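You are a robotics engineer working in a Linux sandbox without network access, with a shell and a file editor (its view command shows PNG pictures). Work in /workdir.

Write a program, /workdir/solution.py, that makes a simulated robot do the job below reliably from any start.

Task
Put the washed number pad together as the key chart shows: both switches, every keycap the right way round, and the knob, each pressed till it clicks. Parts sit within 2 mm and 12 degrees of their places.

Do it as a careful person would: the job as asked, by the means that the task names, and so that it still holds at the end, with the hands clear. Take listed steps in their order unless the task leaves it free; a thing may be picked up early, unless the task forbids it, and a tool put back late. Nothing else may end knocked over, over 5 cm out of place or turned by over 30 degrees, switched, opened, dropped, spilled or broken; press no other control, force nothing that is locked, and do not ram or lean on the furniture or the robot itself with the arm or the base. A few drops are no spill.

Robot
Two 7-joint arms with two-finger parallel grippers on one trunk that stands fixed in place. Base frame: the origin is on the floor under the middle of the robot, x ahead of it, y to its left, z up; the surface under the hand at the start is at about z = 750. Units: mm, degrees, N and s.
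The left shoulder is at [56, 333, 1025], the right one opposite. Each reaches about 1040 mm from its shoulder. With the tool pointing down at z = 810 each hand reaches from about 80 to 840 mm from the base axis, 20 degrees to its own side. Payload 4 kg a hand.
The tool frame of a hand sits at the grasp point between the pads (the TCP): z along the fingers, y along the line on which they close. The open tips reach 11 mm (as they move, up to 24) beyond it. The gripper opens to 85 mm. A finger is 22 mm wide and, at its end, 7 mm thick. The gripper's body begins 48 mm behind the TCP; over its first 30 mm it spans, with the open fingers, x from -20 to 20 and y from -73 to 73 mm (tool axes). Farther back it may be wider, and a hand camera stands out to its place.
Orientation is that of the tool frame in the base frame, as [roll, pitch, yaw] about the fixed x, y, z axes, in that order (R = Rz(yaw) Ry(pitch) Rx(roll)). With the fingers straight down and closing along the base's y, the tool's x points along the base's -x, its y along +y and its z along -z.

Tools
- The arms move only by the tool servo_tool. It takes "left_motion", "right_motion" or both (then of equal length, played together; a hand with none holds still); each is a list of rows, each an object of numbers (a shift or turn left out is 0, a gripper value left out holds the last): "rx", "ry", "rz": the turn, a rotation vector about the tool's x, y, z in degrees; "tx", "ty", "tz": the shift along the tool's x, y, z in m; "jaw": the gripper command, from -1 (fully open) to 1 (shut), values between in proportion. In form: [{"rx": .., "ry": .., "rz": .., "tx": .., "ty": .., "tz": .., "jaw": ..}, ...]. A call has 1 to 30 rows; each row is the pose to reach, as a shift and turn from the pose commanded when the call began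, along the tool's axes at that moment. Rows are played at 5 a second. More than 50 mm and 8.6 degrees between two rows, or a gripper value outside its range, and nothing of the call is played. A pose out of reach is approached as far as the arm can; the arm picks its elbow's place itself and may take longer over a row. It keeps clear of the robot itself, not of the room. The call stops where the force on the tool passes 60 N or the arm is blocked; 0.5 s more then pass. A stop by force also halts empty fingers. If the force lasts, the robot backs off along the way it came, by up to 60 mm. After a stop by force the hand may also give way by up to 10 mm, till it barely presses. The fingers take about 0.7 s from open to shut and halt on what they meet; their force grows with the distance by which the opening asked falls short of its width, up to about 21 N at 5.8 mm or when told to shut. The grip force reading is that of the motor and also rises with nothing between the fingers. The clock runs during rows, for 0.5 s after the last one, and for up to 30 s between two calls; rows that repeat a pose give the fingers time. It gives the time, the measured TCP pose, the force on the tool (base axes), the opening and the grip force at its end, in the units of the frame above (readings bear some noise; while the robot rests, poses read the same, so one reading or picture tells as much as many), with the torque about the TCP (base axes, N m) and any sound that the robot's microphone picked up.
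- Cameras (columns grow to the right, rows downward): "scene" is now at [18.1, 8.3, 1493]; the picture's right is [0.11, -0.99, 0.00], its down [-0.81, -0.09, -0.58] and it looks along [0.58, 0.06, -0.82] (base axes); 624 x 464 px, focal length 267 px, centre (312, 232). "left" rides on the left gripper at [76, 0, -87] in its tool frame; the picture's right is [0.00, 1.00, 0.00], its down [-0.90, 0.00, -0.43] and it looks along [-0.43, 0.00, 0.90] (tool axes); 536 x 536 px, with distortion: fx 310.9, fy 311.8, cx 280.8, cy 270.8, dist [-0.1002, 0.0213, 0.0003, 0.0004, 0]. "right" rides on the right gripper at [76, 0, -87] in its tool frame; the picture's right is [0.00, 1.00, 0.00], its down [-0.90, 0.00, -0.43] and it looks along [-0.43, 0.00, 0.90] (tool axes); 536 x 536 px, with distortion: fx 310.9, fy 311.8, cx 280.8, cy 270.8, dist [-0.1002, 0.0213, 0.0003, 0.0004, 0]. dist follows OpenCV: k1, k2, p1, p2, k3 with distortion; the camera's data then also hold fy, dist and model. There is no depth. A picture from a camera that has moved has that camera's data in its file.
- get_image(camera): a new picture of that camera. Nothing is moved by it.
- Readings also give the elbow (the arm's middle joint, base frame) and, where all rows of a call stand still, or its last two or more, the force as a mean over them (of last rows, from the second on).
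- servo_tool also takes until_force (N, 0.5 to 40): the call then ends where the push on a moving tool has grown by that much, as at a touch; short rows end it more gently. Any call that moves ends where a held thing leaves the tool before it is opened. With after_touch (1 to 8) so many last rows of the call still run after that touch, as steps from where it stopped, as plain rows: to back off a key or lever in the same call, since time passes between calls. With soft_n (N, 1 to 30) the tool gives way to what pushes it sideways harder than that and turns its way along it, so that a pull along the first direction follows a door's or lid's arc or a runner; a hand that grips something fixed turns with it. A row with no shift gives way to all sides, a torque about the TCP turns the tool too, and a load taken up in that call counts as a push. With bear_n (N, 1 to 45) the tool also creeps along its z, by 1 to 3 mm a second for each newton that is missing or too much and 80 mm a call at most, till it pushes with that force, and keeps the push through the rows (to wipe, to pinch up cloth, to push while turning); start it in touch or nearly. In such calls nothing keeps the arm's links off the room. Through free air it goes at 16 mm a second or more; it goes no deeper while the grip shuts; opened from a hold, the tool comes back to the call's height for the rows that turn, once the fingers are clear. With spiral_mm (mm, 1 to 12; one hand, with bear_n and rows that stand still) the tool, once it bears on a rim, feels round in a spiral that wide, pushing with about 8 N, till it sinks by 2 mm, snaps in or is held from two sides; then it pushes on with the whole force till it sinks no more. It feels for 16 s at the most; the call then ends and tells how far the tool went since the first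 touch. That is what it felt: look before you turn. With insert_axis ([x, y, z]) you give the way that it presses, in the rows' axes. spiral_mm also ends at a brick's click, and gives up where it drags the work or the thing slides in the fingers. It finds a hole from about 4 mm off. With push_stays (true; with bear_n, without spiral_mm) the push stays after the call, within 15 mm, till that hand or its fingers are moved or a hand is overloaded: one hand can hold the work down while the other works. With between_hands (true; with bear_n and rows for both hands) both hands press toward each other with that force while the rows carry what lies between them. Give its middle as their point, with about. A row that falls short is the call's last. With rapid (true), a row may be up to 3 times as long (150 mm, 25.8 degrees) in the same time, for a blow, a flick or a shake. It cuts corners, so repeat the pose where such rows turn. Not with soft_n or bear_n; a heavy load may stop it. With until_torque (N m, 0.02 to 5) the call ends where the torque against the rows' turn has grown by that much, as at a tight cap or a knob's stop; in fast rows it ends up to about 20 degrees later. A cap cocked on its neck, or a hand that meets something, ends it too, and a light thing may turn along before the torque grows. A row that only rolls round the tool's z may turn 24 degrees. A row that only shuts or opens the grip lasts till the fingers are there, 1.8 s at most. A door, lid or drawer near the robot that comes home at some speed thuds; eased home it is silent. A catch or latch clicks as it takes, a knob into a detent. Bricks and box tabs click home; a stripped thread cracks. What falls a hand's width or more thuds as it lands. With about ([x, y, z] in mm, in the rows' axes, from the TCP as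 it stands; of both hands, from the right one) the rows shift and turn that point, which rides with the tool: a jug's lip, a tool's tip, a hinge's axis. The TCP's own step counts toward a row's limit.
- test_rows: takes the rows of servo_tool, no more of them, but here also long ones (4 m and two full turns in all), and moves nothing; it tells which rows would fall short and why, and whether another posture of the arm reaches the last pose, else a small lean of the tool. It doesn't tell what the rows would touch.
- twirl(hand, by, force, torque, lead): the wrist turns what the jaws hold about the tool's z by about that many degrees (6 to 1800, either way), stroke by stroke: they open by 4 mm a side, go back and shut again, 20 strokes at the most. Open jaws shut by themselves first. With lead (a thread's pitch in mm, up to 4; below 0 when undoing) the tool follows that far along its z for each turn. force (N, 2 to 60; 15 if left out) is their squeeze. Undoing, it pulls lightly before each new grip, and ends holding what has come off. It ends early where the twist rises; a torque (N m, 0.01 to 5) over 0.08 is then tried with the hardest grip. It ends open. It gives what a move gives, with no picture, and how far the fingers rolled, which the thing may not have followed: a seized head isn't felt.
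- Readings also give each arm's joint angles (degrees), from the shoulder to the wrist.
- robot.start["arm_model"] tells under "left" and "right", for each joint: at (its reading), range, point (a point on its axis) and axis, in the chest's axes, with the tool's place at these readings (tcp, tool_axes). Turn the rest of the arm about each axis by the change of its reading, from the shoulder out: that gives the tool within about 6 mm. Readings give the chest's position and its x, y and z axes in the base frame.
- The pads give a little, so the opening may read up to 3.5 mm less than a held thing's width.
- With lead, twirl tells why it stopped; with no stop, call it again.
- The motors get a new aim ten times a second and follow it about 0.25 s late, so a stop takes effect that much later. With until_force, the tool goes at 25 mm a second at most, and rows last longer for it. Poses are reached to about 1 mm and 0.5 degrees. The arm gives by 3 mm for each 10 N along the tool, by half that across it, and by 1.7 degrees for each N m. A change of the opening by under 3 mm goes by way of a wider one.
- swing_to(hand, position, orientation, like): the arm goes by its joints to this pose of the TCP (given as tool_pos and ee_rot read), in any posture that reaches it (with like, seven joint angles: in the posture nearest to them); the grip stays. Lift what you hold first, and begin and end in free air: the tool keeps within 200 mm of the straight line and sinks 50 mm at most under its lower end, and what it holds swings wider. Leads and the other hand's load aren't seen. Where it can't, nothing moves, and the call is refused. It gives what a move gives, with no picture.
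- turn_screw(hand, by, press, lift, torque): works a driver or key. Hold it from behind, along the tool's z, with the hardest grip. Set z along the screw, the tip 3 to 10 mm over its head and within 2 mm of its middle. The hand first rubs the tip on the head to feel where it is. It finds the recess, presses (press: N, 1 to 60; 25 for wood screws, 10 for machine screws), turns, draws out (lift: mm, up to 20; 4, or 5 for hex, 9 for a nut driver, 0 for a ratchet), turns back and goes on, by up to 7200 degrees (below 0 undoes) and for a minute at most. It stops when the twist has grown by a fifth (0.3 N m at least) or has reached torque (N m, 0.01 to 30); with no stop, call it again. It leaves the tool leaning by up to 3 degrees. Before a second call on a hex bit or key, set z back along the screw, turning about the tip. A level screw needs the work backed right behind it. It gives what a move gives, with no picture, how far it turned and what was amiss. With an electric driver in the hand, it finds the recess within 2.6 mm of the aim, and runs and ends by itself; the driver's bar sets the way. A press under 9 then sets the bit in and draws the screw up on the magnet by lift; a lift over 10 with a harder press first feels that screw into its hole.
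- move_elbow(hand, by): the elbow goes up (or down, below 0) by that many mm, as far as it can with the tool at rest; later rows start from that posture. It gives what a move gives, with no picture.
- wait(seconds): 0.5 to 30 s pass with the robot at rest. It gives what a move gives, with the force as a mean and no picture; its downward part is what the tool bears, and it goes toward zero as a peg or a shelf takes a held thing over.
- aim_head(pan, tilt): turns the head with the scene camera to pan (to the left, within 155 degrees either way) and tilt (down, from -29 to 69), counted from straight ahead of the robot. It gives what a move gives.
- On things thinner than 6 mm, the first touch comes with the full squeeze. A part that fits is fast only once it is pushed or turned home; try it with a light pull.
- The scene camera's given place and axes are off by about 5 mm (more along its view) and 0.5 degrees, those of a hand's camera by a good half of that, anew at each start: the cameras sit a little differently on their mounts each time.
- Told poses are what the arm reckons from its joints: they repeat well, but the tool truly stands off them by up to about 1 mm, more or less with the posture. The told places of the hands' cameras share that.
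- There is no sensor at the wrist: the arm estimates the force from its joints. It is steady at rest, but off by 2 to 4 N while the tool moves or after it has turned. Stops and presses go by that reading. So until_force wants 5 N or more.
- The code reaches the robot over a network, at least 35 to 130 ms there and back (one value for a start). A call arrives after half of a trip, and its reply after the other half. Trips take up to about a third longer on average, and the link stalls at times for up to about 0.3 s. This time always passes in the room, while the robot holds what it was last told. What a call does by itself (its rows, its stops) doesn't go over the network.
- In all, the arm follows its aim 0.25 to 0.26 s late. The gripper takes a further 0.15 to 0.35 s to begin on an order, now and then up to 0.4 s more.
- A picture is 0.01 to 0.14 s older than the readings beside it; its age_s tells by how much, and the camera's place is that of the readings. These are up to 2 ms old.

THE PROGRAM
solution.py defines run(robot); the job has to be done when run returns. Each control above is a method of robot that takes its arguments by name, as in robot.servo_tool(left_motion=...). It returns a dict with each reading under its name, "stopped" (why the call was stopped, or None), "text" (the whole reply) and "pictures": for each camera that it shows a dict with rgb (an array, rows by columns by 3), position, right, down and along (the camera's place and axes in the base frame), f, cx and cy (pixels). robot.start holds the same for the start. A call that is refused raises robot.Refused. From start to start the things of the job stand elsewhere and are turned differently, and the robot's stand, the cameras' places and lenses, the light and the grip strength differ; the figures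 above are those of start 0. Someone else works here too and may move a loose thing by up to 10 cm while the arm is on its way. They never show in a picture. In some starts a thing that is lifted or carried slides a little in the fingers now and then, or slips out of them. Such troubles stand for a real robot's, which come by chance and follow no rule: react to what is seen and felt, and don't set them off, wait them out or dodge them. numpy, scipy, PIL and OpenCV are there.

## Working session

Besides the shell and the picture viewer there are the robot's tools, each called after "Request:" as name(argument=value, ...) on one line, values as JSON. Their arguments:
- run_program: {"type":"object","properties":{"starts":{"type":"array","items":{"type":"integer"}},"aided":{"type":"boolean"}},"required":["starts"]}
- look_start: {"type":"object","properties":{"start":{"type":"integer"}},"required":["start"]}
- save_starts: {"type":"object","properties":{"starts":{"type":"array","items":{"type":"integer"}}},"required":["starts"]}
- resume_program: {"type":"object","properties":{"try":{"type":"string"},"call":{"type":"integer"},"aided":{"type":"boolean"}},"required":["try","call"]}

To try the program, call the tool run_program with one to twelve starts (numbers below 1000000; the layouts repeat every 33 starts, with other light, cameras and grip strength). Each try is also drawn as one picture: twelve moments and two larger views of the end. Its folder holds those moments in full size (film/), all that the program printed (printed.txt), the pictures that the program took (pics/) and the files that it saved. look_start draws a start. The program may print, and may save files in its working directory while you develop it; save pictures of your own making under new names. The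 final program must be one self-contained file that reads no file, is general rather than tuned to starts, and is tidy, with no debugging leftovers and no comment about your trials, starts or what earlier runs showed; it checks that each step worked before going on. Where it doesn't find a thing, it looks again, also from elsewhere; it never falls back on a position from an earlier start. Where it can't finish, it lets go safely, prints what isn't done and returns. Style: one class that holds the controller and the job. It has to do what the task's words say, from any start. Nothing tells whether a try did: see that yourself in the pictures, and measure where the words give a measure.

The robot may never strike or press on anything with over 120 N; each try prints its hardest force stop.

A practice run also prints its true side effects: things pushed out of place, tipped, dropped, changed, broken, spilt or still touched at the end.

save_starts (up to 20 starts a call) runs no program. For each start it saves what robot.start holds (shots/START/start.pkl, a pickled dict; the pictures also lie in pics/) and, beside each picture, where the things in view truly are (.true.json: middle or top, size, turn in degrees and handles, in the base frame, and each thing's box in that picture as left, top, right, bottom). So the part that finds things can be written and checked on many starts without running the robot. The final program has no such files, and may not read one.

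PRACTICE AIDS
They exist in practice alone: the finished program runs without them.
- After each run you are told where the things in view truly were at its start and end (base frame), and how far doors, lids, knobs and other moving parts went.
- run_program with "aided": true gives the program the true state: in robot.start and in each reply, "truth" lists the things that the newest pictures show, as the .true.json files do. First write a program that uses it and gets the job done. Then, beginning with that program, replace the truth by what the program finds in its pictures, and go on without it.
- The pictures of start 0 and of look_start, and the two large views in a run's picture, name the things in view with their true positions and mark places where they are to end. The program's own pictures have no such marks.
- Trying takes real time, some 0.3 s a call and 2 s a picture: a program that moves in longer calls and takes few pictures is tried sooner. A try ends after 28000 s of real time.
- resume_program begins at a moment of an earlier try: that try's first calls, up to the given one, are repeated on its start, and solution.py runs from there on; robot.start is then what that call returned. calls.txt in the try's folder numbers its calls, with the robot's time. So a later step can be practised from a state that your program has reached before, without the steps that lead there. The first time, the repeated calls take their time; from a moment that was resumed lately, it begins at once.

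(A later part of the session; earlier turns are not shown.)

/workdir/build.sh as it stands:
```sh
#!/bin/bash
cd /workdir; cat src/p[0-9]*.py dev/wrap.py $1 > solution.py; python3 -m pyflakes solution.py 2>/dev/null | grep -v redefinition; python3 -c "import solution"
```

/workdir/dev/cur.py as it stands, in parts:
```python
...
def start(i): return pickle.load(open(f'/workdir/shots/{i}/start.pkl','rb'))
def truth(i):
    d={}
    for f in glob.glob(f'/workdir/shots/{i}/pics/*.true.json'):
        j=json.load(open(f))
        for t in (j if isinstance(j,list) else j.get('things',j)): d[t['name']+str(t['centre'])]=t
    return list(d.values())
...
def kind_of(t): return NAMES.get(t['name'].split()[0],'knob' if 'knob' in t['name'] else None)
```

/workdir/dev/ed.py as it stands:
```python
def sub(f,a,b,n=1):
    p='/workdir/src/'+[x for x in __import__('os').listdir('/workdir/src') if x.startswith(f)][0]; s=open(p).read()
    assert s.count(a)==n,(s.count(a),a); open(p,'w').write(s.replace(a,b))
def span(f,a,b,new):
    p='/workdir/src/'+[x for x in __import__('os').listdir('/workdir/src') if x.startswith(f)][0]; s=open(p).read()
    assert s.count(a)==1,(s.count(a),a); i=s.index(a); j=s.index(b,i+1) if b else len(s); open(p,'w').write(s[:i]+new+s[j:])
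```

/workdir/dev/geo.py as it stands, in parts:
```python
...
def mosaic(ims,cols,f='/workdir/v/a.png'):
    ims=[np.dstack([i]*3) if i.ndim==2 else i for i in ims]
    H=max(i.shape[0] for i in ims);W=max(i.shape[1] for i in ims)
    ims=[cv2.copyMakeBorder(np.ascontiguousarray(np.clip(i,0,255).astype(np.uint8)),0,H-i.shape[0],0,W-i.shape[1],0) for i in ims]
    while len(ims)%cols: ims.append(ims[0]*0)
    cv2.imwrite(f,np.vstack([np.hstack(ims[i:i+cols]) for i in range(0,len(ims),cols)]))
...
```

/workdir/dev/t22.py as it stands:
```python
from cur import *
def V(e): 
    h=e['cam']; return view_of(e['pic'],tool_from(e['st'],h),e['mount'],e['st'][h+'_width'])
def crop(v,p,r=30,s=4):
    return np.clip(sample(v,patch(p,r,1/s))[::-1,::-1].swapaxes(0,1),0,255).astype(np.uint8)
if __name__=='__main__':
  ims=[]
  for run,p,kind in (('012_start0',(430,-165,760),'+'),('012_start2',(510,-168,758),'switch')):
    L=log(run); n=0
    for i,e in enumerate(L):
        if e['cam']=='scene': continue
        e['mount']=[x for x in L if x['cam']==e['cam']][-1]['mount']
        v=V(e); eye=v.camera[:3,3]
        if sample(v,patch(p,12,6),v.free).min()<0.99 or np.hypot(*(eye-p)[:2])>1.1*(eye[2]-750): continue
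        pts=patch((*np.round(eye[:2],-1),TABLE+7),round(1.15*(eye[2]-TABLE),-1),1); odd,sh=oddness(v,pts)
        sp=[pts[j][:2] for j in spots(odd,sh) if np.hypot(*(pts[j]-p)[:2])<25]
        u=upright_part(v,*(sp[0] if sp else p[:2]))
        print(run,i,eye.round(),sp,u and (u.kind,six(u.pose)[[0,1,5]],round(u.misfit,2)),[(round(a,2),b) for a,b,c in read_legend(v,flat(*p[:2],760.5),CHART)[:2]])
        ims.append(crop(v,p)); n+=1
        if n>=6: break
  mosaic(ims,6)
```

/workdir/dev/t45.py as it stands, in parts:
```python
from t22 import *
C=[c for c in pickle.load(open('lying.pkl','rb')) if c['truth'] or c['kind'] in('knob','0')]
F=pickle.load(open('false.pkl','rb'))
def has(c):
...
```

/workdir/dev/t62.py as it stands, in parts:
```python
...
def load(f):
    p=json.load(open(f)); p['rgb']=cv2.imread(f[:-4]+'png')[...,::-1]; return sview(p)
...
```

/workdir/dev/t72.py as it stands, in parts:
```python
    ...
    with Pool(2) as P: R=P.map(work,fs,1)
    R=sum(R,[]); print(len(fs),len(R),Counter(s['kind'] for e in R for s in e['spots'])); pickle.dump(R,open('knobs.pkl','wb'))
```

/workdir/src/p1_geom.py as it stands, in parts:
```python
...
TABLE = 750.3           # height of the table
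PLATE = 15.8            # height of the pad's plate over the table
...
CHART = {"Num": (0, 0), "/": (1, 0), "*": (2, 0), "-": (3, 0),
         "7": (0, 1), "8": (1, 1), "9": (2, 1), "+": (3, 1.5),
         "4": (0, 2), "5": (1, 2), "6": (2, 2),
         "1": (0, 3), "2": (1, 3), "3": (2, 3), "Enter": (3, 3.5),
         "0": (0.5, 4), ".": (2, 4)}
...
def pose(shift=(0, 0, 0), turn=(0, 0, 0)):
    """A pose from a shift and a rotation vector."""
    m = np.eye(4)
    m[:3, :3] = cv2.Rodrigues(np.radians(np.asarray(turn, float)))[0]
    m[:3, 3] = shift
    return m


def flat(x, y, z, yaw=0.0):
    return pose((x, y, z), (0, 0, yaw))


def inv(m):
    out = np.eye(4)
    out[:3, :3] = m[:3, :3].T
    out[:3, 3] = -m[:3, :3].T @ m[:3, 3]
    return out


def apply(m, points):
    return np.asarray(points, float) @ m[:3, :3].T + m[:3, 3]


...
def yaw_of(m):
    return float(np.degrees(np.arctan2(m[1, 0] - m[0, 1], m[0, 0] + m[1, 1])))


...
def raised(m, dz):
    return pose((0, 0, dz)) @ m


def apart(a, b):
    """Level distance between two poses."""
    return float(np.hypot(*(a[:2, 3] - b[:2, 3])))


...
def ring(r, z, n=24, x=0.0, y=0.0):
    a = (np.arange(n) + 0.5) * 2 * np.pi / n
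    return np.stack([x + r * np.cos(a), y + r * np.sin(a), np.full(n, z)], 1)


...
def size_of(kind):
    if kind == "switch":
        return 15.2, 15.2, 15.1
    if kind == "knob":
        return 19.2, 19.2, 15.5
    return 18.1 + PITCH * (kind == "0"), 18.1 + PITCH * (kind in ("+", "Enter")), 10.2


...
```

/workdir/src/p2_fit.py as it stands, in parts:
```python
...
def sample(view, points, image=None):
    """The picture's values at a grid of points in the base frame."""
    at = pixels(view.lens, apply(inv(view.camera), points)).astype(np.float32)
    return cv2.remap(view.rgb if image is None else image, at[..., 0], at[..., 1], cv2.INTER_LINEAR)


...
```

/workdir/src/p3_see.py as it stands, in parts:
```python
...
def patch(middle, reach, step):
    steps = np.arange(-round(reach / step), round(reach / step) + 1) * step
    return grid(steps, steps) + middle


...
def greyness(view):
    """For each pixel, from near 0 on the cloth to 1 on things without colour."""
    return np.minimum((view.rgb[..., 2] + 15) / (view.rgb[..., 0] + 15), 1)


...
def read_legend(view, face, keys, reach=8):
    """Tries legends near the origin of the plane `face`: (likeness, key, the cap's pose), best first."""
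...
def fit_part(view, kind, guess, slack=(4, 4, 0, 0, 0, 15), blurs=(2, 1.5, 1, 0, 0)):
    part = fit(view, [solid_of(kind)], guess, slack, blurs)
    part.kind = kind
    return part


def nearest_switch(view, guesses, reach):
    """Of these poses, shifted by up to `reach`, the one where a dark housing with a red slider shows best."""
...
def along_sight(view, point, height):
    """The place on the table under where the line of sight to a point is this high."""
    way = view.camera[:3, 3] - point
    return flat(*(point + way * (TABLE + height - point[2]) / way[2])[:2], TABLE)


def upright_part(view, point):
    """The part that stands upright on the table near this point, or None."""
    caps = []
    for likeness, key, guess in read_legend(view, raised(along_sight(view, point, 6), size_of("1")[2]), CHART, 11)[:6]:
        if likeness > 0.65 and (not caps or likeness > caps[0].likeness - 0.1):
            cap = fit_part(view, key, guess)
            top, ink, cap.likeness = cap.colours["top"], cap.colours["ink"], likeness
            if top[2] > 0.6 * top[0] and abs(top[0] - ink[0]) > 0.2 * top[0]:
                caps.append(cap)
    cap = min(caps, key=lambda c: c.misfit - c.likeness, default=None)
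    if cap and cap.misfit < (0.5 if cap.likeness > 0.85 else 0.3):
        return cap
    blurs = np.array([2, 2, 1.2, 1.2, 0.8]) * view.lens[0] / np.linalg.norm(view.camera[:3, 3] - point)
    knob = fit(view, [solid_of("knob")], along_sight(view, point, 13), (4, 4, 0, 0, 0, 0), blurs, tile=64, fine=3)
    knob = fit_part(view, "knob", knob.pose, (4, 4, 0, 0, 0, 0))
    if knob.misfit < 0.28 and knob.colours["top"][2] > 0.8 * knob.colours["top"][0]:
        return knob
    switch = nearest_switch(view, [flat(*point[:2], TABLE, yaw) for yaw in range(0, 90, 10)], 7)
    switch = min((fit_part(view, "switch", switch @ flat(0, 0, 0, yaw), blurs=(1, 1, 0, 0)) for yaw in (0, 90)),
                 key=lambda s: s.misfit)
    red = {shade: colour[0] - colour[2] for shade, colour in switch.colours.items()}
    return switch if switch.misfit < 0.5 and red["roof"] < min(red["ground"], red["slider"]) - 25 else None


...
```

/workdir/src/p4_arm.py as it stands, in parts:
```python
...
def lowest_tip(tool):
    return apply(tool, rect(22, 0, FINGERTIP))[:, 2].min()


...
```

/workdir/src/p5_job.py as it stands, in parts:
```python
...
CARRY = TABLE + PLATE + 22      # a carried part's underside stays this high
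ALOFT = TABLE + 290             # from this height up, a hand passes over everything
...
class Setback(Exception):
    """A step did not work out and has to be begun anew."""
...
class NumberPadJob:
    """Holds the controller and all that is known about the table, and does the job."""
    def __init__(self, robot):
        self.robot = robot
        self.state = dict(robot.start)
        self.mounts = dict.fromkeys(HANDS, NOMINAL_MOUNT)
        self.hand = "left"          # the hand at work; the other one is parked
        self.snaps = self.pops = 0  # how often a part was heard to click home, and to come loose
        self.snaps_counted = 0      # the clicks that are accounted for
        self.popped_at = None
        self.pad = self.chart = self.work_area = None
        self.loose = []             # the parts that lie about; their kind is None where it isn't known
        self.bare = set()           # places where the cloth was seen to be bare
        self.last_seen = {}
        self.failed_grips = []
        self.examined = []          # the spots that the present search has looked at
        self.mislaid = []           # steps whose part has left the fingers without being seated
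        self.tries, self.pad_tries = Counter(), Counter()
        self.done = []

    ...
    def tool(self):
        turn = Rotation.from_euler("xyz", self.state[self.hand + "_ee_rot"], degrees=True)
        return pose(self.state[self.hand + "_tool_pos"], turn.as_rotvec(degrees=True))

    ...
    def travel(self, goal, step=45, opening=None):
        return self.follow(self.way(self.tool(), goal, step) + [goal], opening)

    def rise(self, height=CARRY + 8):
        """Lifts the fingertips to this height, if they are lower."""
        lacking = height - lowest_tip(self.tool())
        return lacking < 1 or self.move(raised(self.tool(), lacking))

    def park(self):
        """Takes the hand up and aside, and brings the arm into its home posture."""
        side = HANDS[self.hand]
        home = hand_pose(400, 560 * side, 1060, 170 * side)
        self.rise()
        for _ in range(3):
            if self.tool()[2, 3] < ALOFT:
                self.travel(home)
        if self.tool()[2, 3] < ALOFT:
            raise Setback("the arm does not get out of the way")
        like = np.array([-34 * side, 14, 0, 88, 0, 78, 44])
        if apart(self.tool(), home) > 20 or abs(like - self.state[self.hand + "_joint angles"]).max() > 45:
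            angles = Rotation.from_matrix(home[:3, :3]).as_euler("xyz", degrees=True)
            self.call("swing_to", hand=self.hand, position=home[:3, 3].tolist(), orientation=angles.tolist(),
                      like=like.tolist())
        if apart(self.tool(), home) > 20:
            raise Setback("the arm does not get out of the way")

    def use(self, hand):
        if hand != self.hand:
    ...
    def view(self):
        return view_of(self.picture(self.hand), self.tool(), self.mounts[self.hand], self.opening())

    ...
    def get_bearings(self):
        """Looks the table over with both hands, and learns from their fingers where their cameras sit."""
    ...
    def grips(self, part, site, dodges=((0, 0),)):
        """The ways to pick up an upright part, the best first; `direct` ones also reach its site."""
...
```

```bash
cd /workdir/dev; export OMP_NUM_THREADS=1; cat > t73.py <<'E'
from t22 import *
import cur
from multiprocessing import Pool
cv2.setNumThreads(1); cur.NOTE=lambda *a:None
def feat(view,point):
    middles = patch(apply(along_sight(view, point, 13), (0, 0, 15)), 8, 0.25).reshape(-1, 1, 3)
    grey=greyness(view)
    inner, outer = (sample(view, middles + ring(r, 0), grey) for r in (8.1, 10.7))
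    shown = sample(view, middles + ring(10.7, 0), view.free) > 0.99
    best=((inner-outer)*shown).sum(1).argmax(); edge=(inner-outer)[best][shown[best]]
    if len(edge)<4: edge=np.zeros(4)
    face=middles[best]+[ring(r,0) for r in (1,2,3.5,5,6.5)]
    g=sample(view,face,grey); b=sample(view,face).mean(2)
    return dict(at=middles[best,0],shown=shown[best].mean(),med=np.median(edge),mean=edge.mean(),low=np.quantile(edge,0.1),cv=edge.std()/(abs(edge.mean())+1e-3),g=g.min(),hole=b[:2].mean()/(b[3:].mean()+1),rough=np.abs(b[1:-1]-(b[2:]+b[:-2])/2).mean()/(b.mean()+1))
def work(e):
    e=dict(e); e['pic']=dict(e['pic'],rgb=cv2.imdecode(e['pic']['rgb'],1)); v=V(e); o=[]
    for s in e['spots']:
        v.free=cv2.imdecode(s['free'],0).astype(np.float32)/255
        f=feat(v,s['point']); tr=[t for t in e['truth'] or [] if kind_of(t) and np.hypot(*(t['centre']-s['point'])[:2])<13]
        f.update(name=e['name'],old=s['kind'],oldpose=s['pose'],true=tr[0] if tr else None,d=np.linalg.norm(v.camera[:3,3]-s['point']),im=crop(v,f['at'],20,2.5)[...,::-1]); o.append(f)
    return o
if __name__=='__main__':
    B=pickle.load(open('knobs.pkl','rb'))
    with Pool(2) as P: R=sum(P.map(work,B),[])
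    for fn in ('lying.pkl','false.pkl'):
      for c in pickle.load(open(fn,'rb')):
        for e in c['e']:
            v=V(e); p=np.array([*c['spot'][:2],TABLE+7]); f=feat(v,p); f.update(name=fn,old='L'+str(c.get('kind')) if fn[0]=='l' else 'F',oldpose=None,true=None,d=180,im=crop(v,f['at'],20,2.5)[...,::-1]); R.append(f)
    pickle.dump(R,open('knobs_out.pkl','wb'))
E
time timeout 570 python3 t73.py; cat > t74.py <<'E'
from t22 import *
R=pickle.load(open('knobs_out.pkl','rb'))
for lab,S in (('knob',[r for r in R if r['old']=='knob']),('cap',[r for r in R if r['old'] in CHART]),('switch',[r for r in R if r['old']=='switch']),('none',[r for r in R if r['old'] is None])):
    print(lab,len(S))
    for k in ('mean','low','cv','g','hole','rough'): print('  ',k,np.round(np.quantile([r[k] for r in S],[0,.01,.05,.5,.95,.99,1]),3).tolist())
E=np.array([(r['d'],np.hypot(*(r['at']-r['true']['centre'])[:2]),np.hypot(*(r['oldpose'][:3,3]-r['true']['centre'])[:2])) for r in R if r['old']=='knob' and r['true']])
for m in (E[:,0]<220,E[:,0]>=220): print(m.sum(),np.quantile(E[m,1:],[.5,.9,1],axis=0).T)
S=sorted([r for r in R if r['old']!='knob' and r['shown']>0.6 and r['mean']>0.08],key=lambda r:r['cv'])[:72]+sorted([r for r in R if r['old']=='knob'],key=lambda r:-r['cv'])[:24]
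ims=[]
for r in S:
    im=r['im'].copy(); cv2.putText(im,f"{r['old']} c{r['cv']:.2f}",(1,10),0,0.38,(0,255,0),1); cv2.putText(im,f"{r['mean']:.2f} h{r['hole']:.2f} {r['rough']*100:.0f}",(1,97),0,0.36,(0,255,0),1); ims.append(im)
mosaic(ims,12)
E
python3 t74.py
```

```text
knob 171
   mean [0.177, 0.203, 0.303, 0.527, 0.687, 0.733, 0.744]
   low [0.004, 0.028, 0.131, 0.48, 0.642, 0.684, 0.716]
   cv [0.026, 0.033, 0.041, 0.077, 0.435, 0.565, 0.84]
   g [0.606, 0.77, 0.814, 0.942, 0.999, 1.0, 1.0]
   hole [0.858, 0.899, 0.932, 0.992, 1.002, 1.025, 1.257]
   rough [0.001, 0.001, 0.002, 0.005, 0.022, 0.041, 0.06]
cap 2071
   mean [0.168, 0.211, 0.25, 0.373, 0.487, 0.532, 0.608]
   low [-0.059, -0.008, 0.0, 0.133, 0.363, 0.413, 0.473]
   cv [0.061, 0.122, 0.173, 0.429, 0.813, 0.944, 1.213]
   g [0.215, 0.643, 0.717, 0.854, 0.981, 1.0, 1.0]
   hole [0.553, 0.669, 0.724, 0.869, 1.253, 1.345, 1.533]
   rough [0.006, 0.01, 0.016, 0.093, 0.226, 0.309, 0.418]
switch 187
   mean [0.028, 0.078, 0.099, 0.145, 0.206, 0.319, 0.392]
   low [-0.1, -0.078, -0.047, 0.005, 0.074, 0.145, 0.361]
   cv [0.078, 0.314, 0.531, 0.917, 1.391, 1.685, 2.259]
   g [0.089, 0.104, 0.132, 0.198, 0.329, 0.707, 0.756]
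   hole [0.771, 0.831, 0.937, 1.213, 1.526, 1.771, 1.803]
   rough [0.014, 0.019, 0.074, 0.127, 0.218, 0.241, 0.268]
none 779
   mean [-0.0, 0.005, 0.021, 0.087, 0.361, 0.628, 0.699]
   low [-0.171, -0.133, -0.078, -0.004, 0.116, 0.545, 0.658]
   cv [0.039, 0.061, 0.436, 1.144, 2.567, 3.404, 14.293]
   g [0.0, 0.095, 0.122, 0.513, 0.896, 0.993, 1.0]
   hole [0.344, 0.521, 0.798, 1.005, 1.179, 1.321, 1.629]
   rough [0.001, 0.002, 0.003, 0.014, 0.086, 0.128, 0.378]
6 [[0.96 1.04 1.05]
 [0.87 1.13 1.13]]
7 [[4.16 5.42 5.91]
 [3.49 5.45 5.99]]
real	0m24.122s
user	0m42.891s
sys	0m0.943s
```

View /workdir/v/a.png

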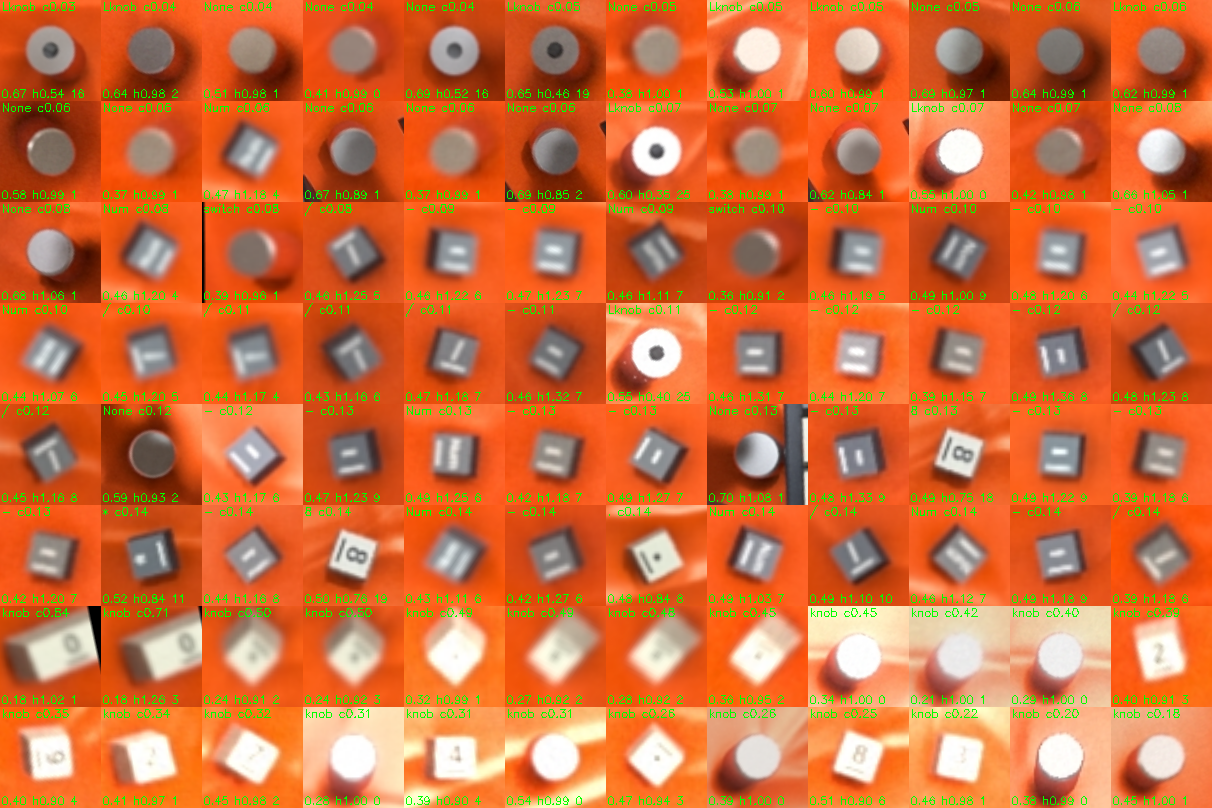

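```bash
cd /workdir/dev; export OMP_NUM_THREADS=1; python3 - <<'E'
s=open('t73.py').read()
s=s.replace("    return dict(at=","""    radii=np.arange(6,14,0.25)
    drop=np.maximum(-np.gradient(sample(view,middles[best]+[ring(r,0) for r in radii],grey),axis=0),1e-4)**4
    rim=(radii@drop/drop.sum(0))[shown[best]] if shown[best].sum()>3 else np.array([0,9.])
    return dict(rad=np.median(rim),wob=np.abs(rim-np.median(rim)).mean(),off=np.abs(rim-9.3).mean(),at=""")
open('t73.py','w').write(s)
s=open('t74.py').read()
s=s.replace("('mean','low','cv','g','hole','rough')","('rad','wob','off')").replace("r['cv']","r['wob']").replace("{r['mean']:.2f}","{r['rad']:.1f}")
open('t74.py','w').write(s)
E
timeout 570 python3 t73.py; python3 t74.py
```

```text
knob 171
   rad [8.825, 8.952, 9.013, 9.233, 9.806, 10.718, 11.042]
   wob [0.094, 0.102, 0.113, 0.181, 0.867, 1.292, 1.317]
   off [0.105, 0.115, 0.143, 0.228, 0.885, 1.74, 1.981]
cap 2071
   rad [8.016, 8.319, 8.53, 9.53, 10.61, 11.008, 11.569]
   wob [0.541, 0.576, 0.635, 0.897, 1.389, 1.515, 1.905]
   off [0.551, 0.617, 0.681, 1.021, 1.63, 1.812, 2.099]
switch 187
   rad [6.514, 6.593, 6.722, 7.698, 9.105, 9.852, 11.056]
   wob [0.26, 0.493, 0.786, 1.041, 1.533, 1.741, 1.856]
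   off [0.267, 0.87, 1.228, 1.668, 2.083, 2.126, 2.167]
none 779
   rad [7.166, 8.029, 8.745, 9.875, 10.998, 11.488, 12.017]
   wob [0.105, 0.169, 0.769, 1.335, 1.711, 1.86, 1.946]
   off [0.154, 0.206, 0.919, 1.486, 1.957, 2.147, 2.358]
6 [[0.96 1.04 1.05]
 [0.87 1.13 1.13]]
7 [[4.16 5.42 5.91]
 [3.49 5.45 5.99]]
```

View /workdir/v/a.png

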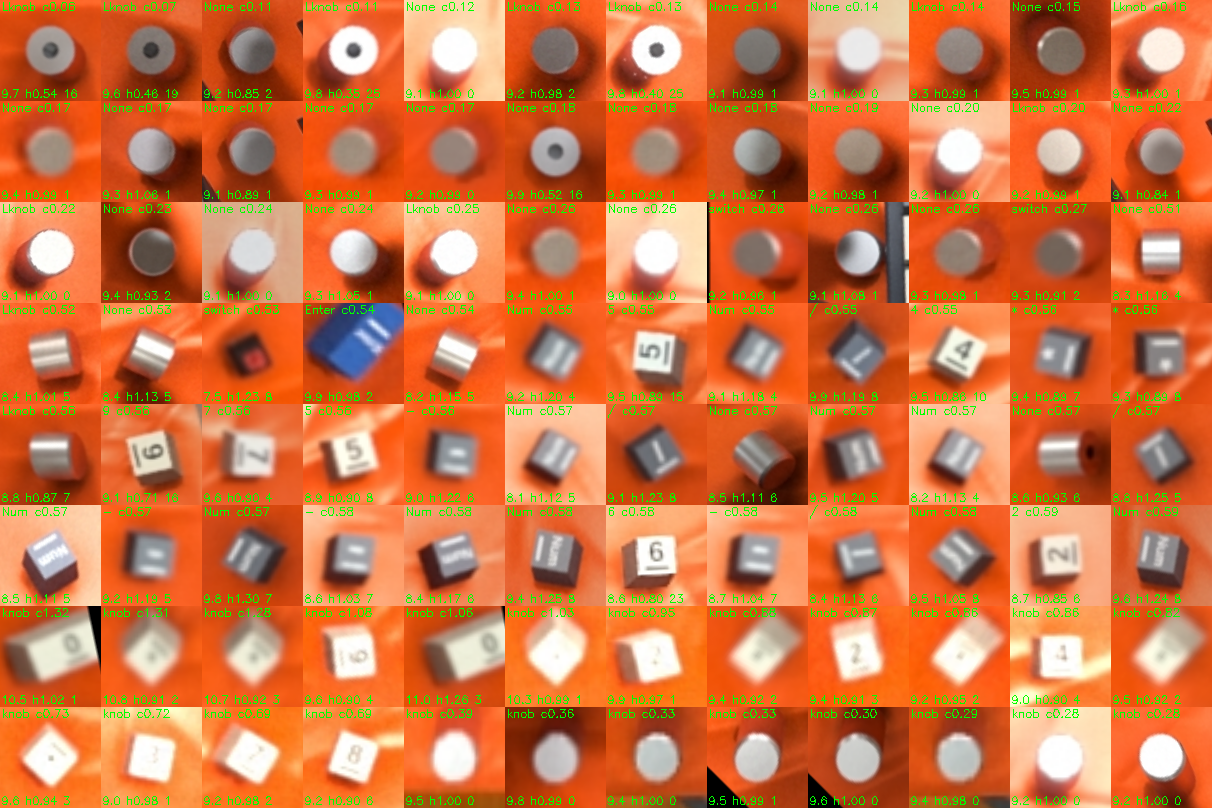

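```bash
cd /workdir/dev; export OMP_NUM_THREADS=1; python3 - <<'E'
from ed import *
sub('p3','def upright_part(view, point):','''def upright_knob(view, point):
    """The knob, if it stands near this point: its top is a disc with neither colour nor socket."""
    middles, grey = patch(along_sight(view, point, 13)[:3, 3] + (0, 0, 15), 8, 0.25).reshape(-1, 1, 3), greyness(view)
    inner, outer = (sample(view, middles + ring(r, 0), grey) for r in (8.1, 10.7))
    shown = sample(view, middles + ring(10.7, 0), view.free) > 0.99
    best, radii = ((inner - outer) * shown).sum(1).argmax(), np.arange(6, 14, 0.25)
    middle, shown = middles[best, 0], shown[best]
    if shown.mean() < 0.6:
        return None
    edge = np.maximum(-np.gradient(sample(view, middle + [ring(r, 0) for r in radii], grey), axis=0), 1e-4) ** 4
    rim = (radii @ edge / edge.sum(0))[shown]
    wobble = abs(rim - np.median(rim)).mean()
    socket, face = sample(view, middle + [ring(1.5, 0), ring(5.5, 0)]).mean((1, 2))
    if wobble > 0.45 or not 8.6 < np.median(rim) < 10.1 or socket < 0.7 * face:
        return None
    return SimpleNamespace(kind="knob", pose=flat(*middle[:2], TABLE), misfit=wobble, shown=shown.mean())


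def upright_part(view, point):''')
span('p3','    blurs = np.array([2, 2, 1.2, 1.2, 0.8])','    switch = nearest_switch(view, [flat(*point','''    if knob := upright_knob(view, point):
        return knob
''')
span('p5','''        self.rise()
        for _ in range(3):
            if self.tool()[2, 3] < ALOFT:''','        if self.tool()[2, 3] < ALOFT:\n            raise','''        # Ways are planned from the home posture, so an arm that has not been there yet goes straight up.
        self.rise(CARRY + 8 if self.hand in self.homed else ALOFT)
        for _ in range(3):
            if self.tool()[2, 3] < ALOFT and not self.travel(home):
                self.rise(min(ALOFT, lowest_tip(self.tool()) + 60))
''')
sub('p5','''        if apart(self.tool(), home) > 20:
            raise Setback("the arm does not get out of the way")
''','''        if apart(self.tool(), home) > 20:
            raise Setback("the arm does not get out of the way")
        self.homed.add(self.hand)
''')
sub('p5','''        self.snaps = self.pops = 0 ''','''        self.homed = set()          # the arms that have been in their home posture
        self.snaps = self.pops = 0 ''')
E
grep -n "def park" -A20 ../src/p5_job.py; grep -n "def upright_part" -A24 ../src/p3_see.py
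cat > t75.py <<'E'
from t22 import *
import cur
from multiprocessing import Pool
cv2.setNumThreads(1); cur.NOTE=lambda *a:None
def work(e):
    e=dict(e); e['pic']=dict(e['pic'],rgb=cv2.imdecode(e['pic']['rgb'],1)); v=V(e); o=[]
    for s in e['spots']:
        if s['kind'] in CHART: continue
        v.free=cv2.imdecode(s['free'],0).astype(np.float32)/255; point=s['point']
        p=upright_part(v,point)
        F=read_legend(v, raised(along_sight(v, point, 6), size_of("1")[2]), CHART, 11); l,k,g=F[0]; c=fit_part(v,k,g)
        top,ink=c.colours['top'],c.colours['ink']
        o.append(dict(name=e['name'],old=s['kind'],new=p and p.kind,l=l,l2=F[1][0],k=k,m=c.misfit,top=top,ink=ink,d=np.linalg.norm(v.camera[:3,3]-point),im=crop(v,point,20,3)[...,::-1]))
    return o
if __name__=='__main__':
    B=pickle.load(open('knobs.pkl','rb'))
    with Pool(2) as P: R=sum(P.map(work,B),[])
    print(Counter((r['old'],r['new']) for r in R)); pickle.dump(R,open('knobs_out2.pkl','wb'))
    S=sorted([r for r in R if r['new'] not in ('knob','switch')],key=lambda r:-r['l'])[:70]+[r for r in R if r['new']=='switch' and r['old']!='switch']
    ims=[]
    for r in S:
        im=r['im'].copy(); cv2.putText(im,f"{r['k']} l{r['l']:.2f} m{r['m']:.2f}",(1,10),0,0.4,(0,0,0) if r['new'] is None else (255,0,0),1); cv2.putText(im,f"c{abs(r['top'][0]-r['ink'][0])/r['top'][0]:.2f} b{r['top'][2]/r['top'][0]:.2f} {r['d']:.0f}",(1,117),0,0.4,(0,0,0),1); ims.append(im)
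    mosaic(ims,10)
E
time timeout 570 python3 t75.py
```

```text
140:    def park(self):
141-        """Takes the hand up and aside, and brings the arm into its home posture."""
142-        side = HANDS[self.hand]
143-        home = hand_pose(400, 560 * side, 1060, 170 * side)
144-        # Ways are planned from the home posture, so an arm that has not been there yet goes straight up.
145-        self.rise(CARRY + 8 if self.hand in self.homed else ALOFT)
146-        for _ in range(3):
147-            if self.tool()[2, 3] < ALOFT and not self.travel(home):
148-                self.rise(min(ALOFT, lowest_tip(self.tool()) + 60))
149-        if self.tool()[2, 3] < ALOFT:
150-            raise Setback("the arm does not get out of the way")
151-        like = np.array([-34 * side, 14, 0, 88, 0, 78, 44])
152-        if apart(self.tool(), home) > 20 or abs(like - self.state[self.hand + "_joint angles"]).max() > 45:
153-            angles = Rotation.from_matrix(home[:3, :3]).as_euler("xyz", degrees=True)
154-            self.call("swing_to", hand=self.hand, position=home[:3, 3].tolist(), orientation=angles.tolist(),
155-                      like=like.tolist())
156-        if apart(self.tool(), home) > 20:
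157-            raise Setback("the arm does not get out of the way")
158-        self.homed.add(self.hand)
159-
160-    def use(self, hand):
253:def upright_part(view, point):
254-    """The part that stands upright on the table near this point, or None."""
255-    caps = []
256-    for likeness, key, guess in read_legend(view, raised(along_sight(view, point, 6), size_of("1")[2]), CHART, 11)[:6]:
257-        if likeness > 0.65 and (not caps or likeness > caps[0].likeness - 0.1):
258-            cap = fit_part(view, key, guess)
259-            top, ink, cap.likeness = cap.colours["top"], cap.colours["ink"], likeness
260-            if top[2] > 0.6 * top[0] and abs(top[0] - ink[0]) > 0.2 * top[0]:
261-                caps.append(cap)
262-    cap = min(caps, key=lambda c: c.misfit - c.likeness, default=None)
263-    if cap and cap.misfit < (0.5 if cap.likeness > 0.85 else 0.3):
264-        return cap
265-    if knob := upright_knob(view, point):
266-        return knob
267-    switch = nearest_switch(view, [flat(*point[:2], TABLE, yaw) for yaw in range(0, 90, 10)], 7)
268-    switch = min((fit_part(view, "switch", switch @ flat(0, 0, 0, yaw), blurs=(1, 1, 0, 0)) for yaw in (0, 90)),
269-                 key=lambda s: s.misfit)
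270-    red = {shade: colour[0] - colour[2] for shade, colour in switch.colours.items()}
271-    return switch if switch.misfit < 0.5 and red["roof"] < min(red["ground"], red["slider"]) - 25 else None
272-
273-
274-def foreignness(view, kind, place):
275-    """By how much the hue inside a part's outline is farther from the cloth's than the hue round it."""
276-    inside, free = outline(view, [corners_of(kind, place)]), view.free > 0
277-    around = cv2.dilate(inside, disc(25)) > cv2.dilate(inside, disc(9))
Counter({(None, None): 757, ('switch', 'switch'): 185, ('knob', 'knob'): 154, (None, 'knob'): 22, ('knob', None): 17, ('switch', 'knob'): 2})
real	0m55.802s
user	1m39.710s
sys	0m0.548s
```

View /workdir/v/a.png

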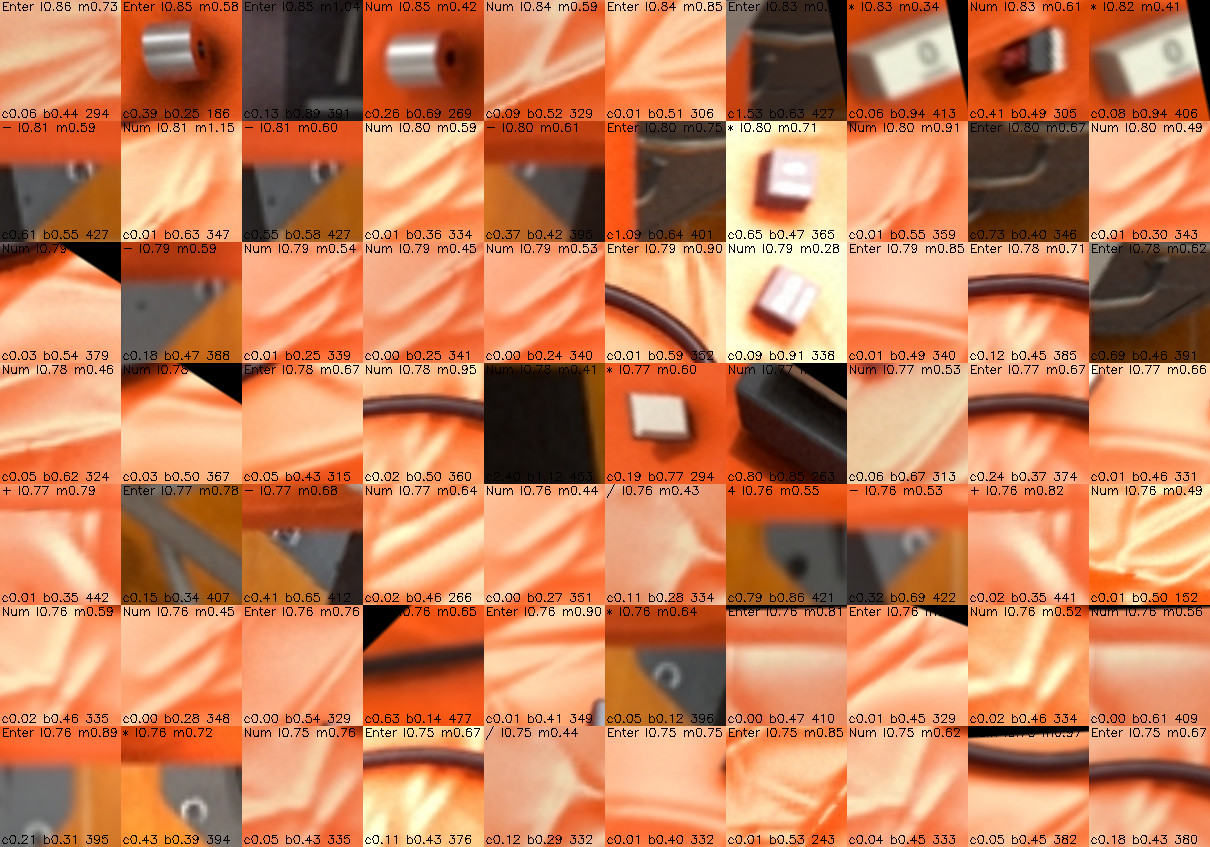

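```bash
cd /workdir/dev; export OMP_NUM_THREADS=1; cat > t76.py <<'E'
from cur import *
import cur
from multiprocessing import Pool
cv2.setNumThreads(1); cur.NOTE=lambda *a:None
def P(t,z): return flat(*t['centre'][:2],z,t['yaw'])
N=sorted(int(f.split('/')[-2]) for f in glob.glob('/workdir/shots/*/start.pkl'))
TR={n:truth(n) for n in N}
def padof(n):
    p=[t for t in TR[n] if t['name']=='number pad']; return P(p[0],TABLE+PLATE) if p else None
def work(n):
    pad=padof(n)
    if pad is None: return f'{n} no pad in truth'
    parts=[]; chart=None
    for m in [n]+[m for m in N if m%33==n%33 and m!=n]:
        q=padof(m)
        if q is None: continue
        for t in TR[m]:
            if t['name']=='key chart' and chart is None: chart=pad@inv(q)@P(t,TABLE)@flat(0,-68,0)
            if kind_of(t) and t['centre'][2]<762:
                p=pad@inv(q)@P(t,TABLE)
                if not any(apart(p,o.pose)<12 for o in parts): parts.append(SimpleNamespace(kind=kind_of(t),pose=p))
    job=NumberPadJob(SimpleNamespace(start={})); job.pad=pad; job.chart=chart; job.loose=parts; o=[]; worst=0
    for p in parts:
        g=job.grips(p,'Num' if p.kind=='switch' else p.kind)
        if not g: o.append(f'{p.kind}:NONE{p.pose[:2,3].round()}')
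        elif not g[0].direct: o.append(f'{p.kind}:ind')
        if g: worst=max(worst,g[0].cost)
    return f'{n} L{n%33} pad {pad[0,3]:.0f},{pad[1,3]:.0f},{yaw_of(pad):.0f} n={len(parts)} chart={chart is not None} maxx={max(p.pose[0,3] for p in parts):.0f} minx={min(p.pose[0,3] for p in parts):.0f} worst={worst:.0f} '+' '.join(o)
if __name__=='__main__':
    with Pool(2) as Q:
        for r in Q.imap(work,[n for n in N if n>=int(sys.argv[1])]): print(r,flush=True)
E
time timeout 570 python3 t76.py 100
```

```text
236 L5 pad 648,-142,-85 n=15 chart=False maxx=673 minx=475 worst=17 
339 L9 pad 725,-47,-83 n=17 chart=False maxx=843 minx=563 worst=39 
1227 L6 pad 660,44,-95 n=16 chart=False maxx=767 minx=503 worst=80 5:ind
1334 L14 pad 719,54,-86 n=17 chart=False maxx=884 minx=562 worst=103 Num:ind 5:ind
2001 L21 pad 645,-165,-89 n=15 chart=False maxx=658 minx=469 worst=13 
2002 L22 pad 569,-133,-90 n=15 chart=False maxx=716 minx=426 worst=19 
2003 L23 pad 737,-58,-95 n=16 chart=False maxx=809 minx=561 worst=88 Num:ind -:ind 3:ind
2004 L24 pad 720,0,-84 n=16 chart=False maxx=804 minx=564 worst=71 Num:ind
2005 L25 pad 694,2,-88 n=15 chart=False maxx=741 minx=508 worst=74 Num:ind
2006 L26 pad 739,-140,-90 n=15 chart=False maxx=783 minx=558 worst=38 
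2007 L27 pad 570,-50,-90 n=15 chart=False maxx=727 minx=411 worst=23 
2008 L28 pad 715,52,-90 n=15 chart=False maxx=738 minx=514 worst=80 5:ind
2009 L29 pad 691,-99,-99 n=16 chart=False maxx=792 minx=524 worst=66 
2010 L30 pad 572,-149,-89 n=15 chart=False maxx=700 minx=403 worst=14 
2011 L31 pad 555,-104,-92 n=15 chart=False maxx=659 minx=419 worst=13 
2012 L32 pad 574,9,-92 n=15 chart=False maxx=723 minx=489 worst=16 
2013 L0 pad 585,46,-87 n=15 chart=False maxx=647 minx=420 worst=7 
2014 L1 pad 670,-50,-90 n=15 chart=False maxx=787 minx=508 worst=69 /:ind
2015 L2 pad 635,-39,-94 n=15 chart=False maxx=758 minx=467 worst=23 
2016 L3 pad 688,-56,-101 n=16 chart=False maxx=757 minx=512 worst=67 6:ind
2017 L4 pad 620,-100,-90 n=15 chart=False maxx=681 minx=477 worst=14 
2018 L5 pad 648,-142,-85 n=15 chart=False maxx=673 minx=475 worst=17 
2019 L6 pad 660,44,-95 n=16 chart=False maxx=767 minx=503 worst=80 5:ind
2020 L7 pad 597,-86,-90 n=15 chart=False maxx=638 minx=418 worst=13 
2021 L8 pad 565,-137,-87 n=15 chart=False maxx=672 minx=423 worst=13 
2022 L9 pad 725,-47,-83 n=17 chart=False maxx=843 minx=563 worst=39 
2023 L10 pad 623,-3,-93 n=15 chart=False maxx=732 minx=483 worst=19 
2024 L11 pad 570,-100,-90 n=15 chart=False maxx=699 minx=433 worst=14 
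2025 L12 pad 623,-161,-89 n=15 chart=False maxx=757 minx=473 worst=20 
2026 L13 pad 581,-47,-80 n=15 chart=False maxx=764 minx=467 worst=17 
2027 L14 pad 719,54,-86 n=17 chart=False maxx=884 minx=562 worst=103 Num:ind 5:ind
2028 L15 pad 600,38,-93 n=16 chart=False maxx=769 minx=480 worst=20 
2029 L16 pad 556,-14,-93 n=15 chart=False maxx=653 minx=429 worst=12 
2030 L17 pad 697,-95,-87 n=16 chart=False maxx=755 minx=515 worst=74 /:ind
2031 L18 pad 607,6,-86 n=15 chart=False maxx=786 minx=479 worst=38 
2032 L19 pad 622,-56,-84 n=15 chart=False maxx=791 minx=469 worst=89 Num:ind
2033 L20 pad 597,43,-90 n=15 chart=False maxx=643 minx=420 worst=8 
2034 L21 pad 645,-165,-89 n=15 chart=False maxx=658 minx=469 worst=13 
2035 L22 pad 569,-133,-90 n=15 chart=False maxx=716 minx=426 worst=19 
2036 L23 pad 737,-58,-95 n=16 chart=False maxx=809 minx=561 worst=88 Num:ind 3:ind -:ind
2037 L24 pad 720,0,-84 n=16 chart=False maxx=804 minx=564 worst=71 Num:ind
real	0m9.844s
user	0m18.462s
sys	0m0.090s
```

```bash
cd /workdir; python3 - <<'E'
import pickle,glob,numpy as np
fs=sorted(glob.glob('shots/*/start.pkl'),key=lambda f:int(f.split('/')[1]))
for f in fs:
    s=pickle.load(open(f,'rb')); n=int(f.split('/')[1])
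    if n>1400: print(n,n%33,*[np.round(s[k]).astype(int).tolist() for k in ('left_tool_pos','left_joint angles','right_tool_pos','right_joint angles')])
E
cat > dev/x10.py <<'E'
def EXPERIMENT(job):
    job.get_bearings()
    c=Counter(p.kind for p in job.loose)
    print('time',job.state['time_s'],'missing',[k for k in list(CHART)+['knob'] if not c[k]],'double',[k for k in list(CHART)+['knob'] if c[k]>1],'switches',c['switch'])
E
./build.sh dev/x10.py
```

```text
2001 21 [522, 149, 998] [-2, 33, -39, 78, 21, 76, 142] [465, -281, 1096] [-39, 29, -76, 81, 28, 91, 146]
2002 22 [502, 208, 1044] [-10, 26, -41, 80, 17, 80, 150] [454, -299, 1045] [-45, 37, -87, 91, 37, 88, 137]
2003 23 [492, 232, 1021] [-8, 22, -30, 86, 12, 74, 157] [498, -218, 1033] [-22, 33, -62, 82, 29, 82, 140]
2004 24 [447, 309, 1040] [-48, 38, -89, 93, 38, 87, 137] [451, -88, 1042] [14, 24, -26, 80, 10, 79, 139]
2005 25 [472, 269, 1000] [-24, 24, -46, 93, 18, 71, 154] [440, -135, 1067] [-1, 21, -41, 83, 14, 82, 140]
2006 26 [430, 161, 1089] [0, 16, -33, 83, 9, 84, 147] [508, -192, 1011] [-13, 32, -50, 82, 24, 78, 142]
2007 27 [458, 292, 1064] [133, -45, 79, 90, 44, 98, 129] [453, -81, 1025] [14, 25, -28, 81, 12, 76, 137]
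2008 28 [523, 451, 1004] [14, 30, 47, 83, -22, 77, -146] [456, -55, 1005] [22, 27, -20, 80, 9, 74, 137]
2009 29 [511, 185, 1039] [-11, 31, -50, 77, 23, 82, 143] [485, -246, 1027] [-32, 36, -74, 87, 35, 83, 137]
2010 30 [486, 243, 1024] [-6, 21, -25, 87, 9, 74, 160] [484, -247, 994] [-26, 31, -58, 91, 27, 73, 144]
2011 31 [516, 170, 1002] [-5, 31, -40, 80, 20, 76, 144] [506, -198, 1000] [-14, 32, -50, 84, 25, 76, 142]
2012 32 [451, 304, 1093] [-44, 24, -71, 84, 22, 88, 154] [523, -147, 1003] [1, 32, -36, 77, 19, 77, 144]
2013 0 [444, 314, 1074] [-50, 32, -86, 88, 32, 89, 144] [376, -21, 1030] [42, 19, -3, 86, 1, 75, 135]
2014 1 [415, 198, 1084] [1, 10, -23, 89, 4, 81, 155] [438, -139, 1051] [1, 20, -37, 85, 12, 79, 142]
2015 2 [497, 220, 1042] [-15, 26, -46, 82, 19, 80, 149] [500, -213, 1028] [-15, 28, -47, 82, 20, 78, 147]
2016 3 [489, 238, 1013] [-11, 23, -34, 88, 13, 73, 156] [430, -162, 1100] [-8, 18, -46, 81, 13, 86, 143]
2017 4 [414, 201, 1087] [-28, 19, -66, 88, 18, 85, 142] [507, -194, 999] [-13, 32, -49, 84, 24, 75, 142]
2018 5 [500, 211, 1028] [-10, 26, -39, 83, 16, 77, 151] [466, -280, 1095] [-39, 29, -76, 81, 28, 91, 146]
2019 6 [480, 323, 1083] [-39, 26, -63, 81, 23, 87, 158] [526, -134, 1010] [1, 34, -38, 74, 20, 79, 141]
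2020 7 [512, 184, 1000] [-11, 32, -48, 82, 24, 76, 142] [524, -147, 1024] [0, 32, -37, 74, 19, 80, 144]
2021 8 [445, 114, 1053] [7, 22, -33, 82, 12, 80, 140] [472, -269, 1038] [-36, 32, -74, 88, 31, 83, 141]
2022 9 [475, 265, 1083] [-24, 21, -47, 81, 15, 85, 157] [513, -181, 1022] [-9, 31, -46, 79, 22, 79, 143]
2023 10 [482, 251, 1078] [-7, 18, -25, 80, 8, 83, 162] [443, -124, 1082] [7, 20, -31, 79, 10, 84, 142]
2024 11 [430, 166, 1085] [-12, 19, -51, 83, 15, 84, 142] [467, -277, 1018] [-40, 39, -83, 92, 39, 84, 134]
2025 12 [503, 203, 1051] [-4, 24, -30, 78, 12, 81, 154] [418, -192, 1086] [-16, 15, -48, 87, 11, 83, 147]
2026 13 [505, 199, 1035] [-13, 29, -48, 80, 22, 80, 145] [524, -145, 1031] [-1, 32, -40, 73, 20, 82, 143]
2027 14 [498, 356, 1015] [40, 31, 70, 90, -29, 80, -147] [443, -122, 1091] [7, 20, -32, 77, 10, 86, 142]
2028 15 [420, 345, 1078] [-59, 34, -95, 92, 34, 91, 144] [535, -94, 994] [10, 36, -30, 71, 17, 78, 141]
2029 16 [452, 300, 1076] [-20, 14, -32, 87, 7, 81, 168] [446, -112, 1050] [8, 22, -32, 82, 12, 79, 140]
2030 17 [509, 188, 1005] [-9, 30, -43, 82, 20, 76, 145] [429, -165, 1061] [-8, 18, -44, 87, 13, 80, 143]
2031 18 [526, 341, 992] [-40, 42, -72, 85, 40, 82, 147] [441, -129, 1072] [2, 21, -38, 81, 13, 83, 140]
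2032 19 [493, 230, 1018] [-18, 27, -49, 86, 21, 76, 148] [521, -155, 1029] [-3, 31, -40, 75, 20, 81, 143]
2033 20 [500, 379, 1029] [29, 24, 53, 87, -20, 78, -154] [449, -100, 1097] [14, 21, -25, 73, 9, 88, 142]
2034 21 [441, 132, 1096] [5, 19, -33, 78, 10, 86, 143] [448, -306, 1097] [-47, 30, -83, 84, 29, 92, 146]
2035 22 [445, 113, 1039] [7, 22, -33, 84, 12, 78, 140] [478, -259, 1002] [-34, 35, -71, 92, 34, 78, 138]
2036 23 [474, 266, 1034] [-30, 26, -59, 88, 23, 78, 149] [427, -171, 1062] [-10, 18, -45, 88, 12, 80, 144]
2037 24 [478, 259, 1069] [-12, 18, -31, 83, 9, 81, 162] [535, -96, 1015] [9, 35, -33, 68, 18, 81, 141]
```

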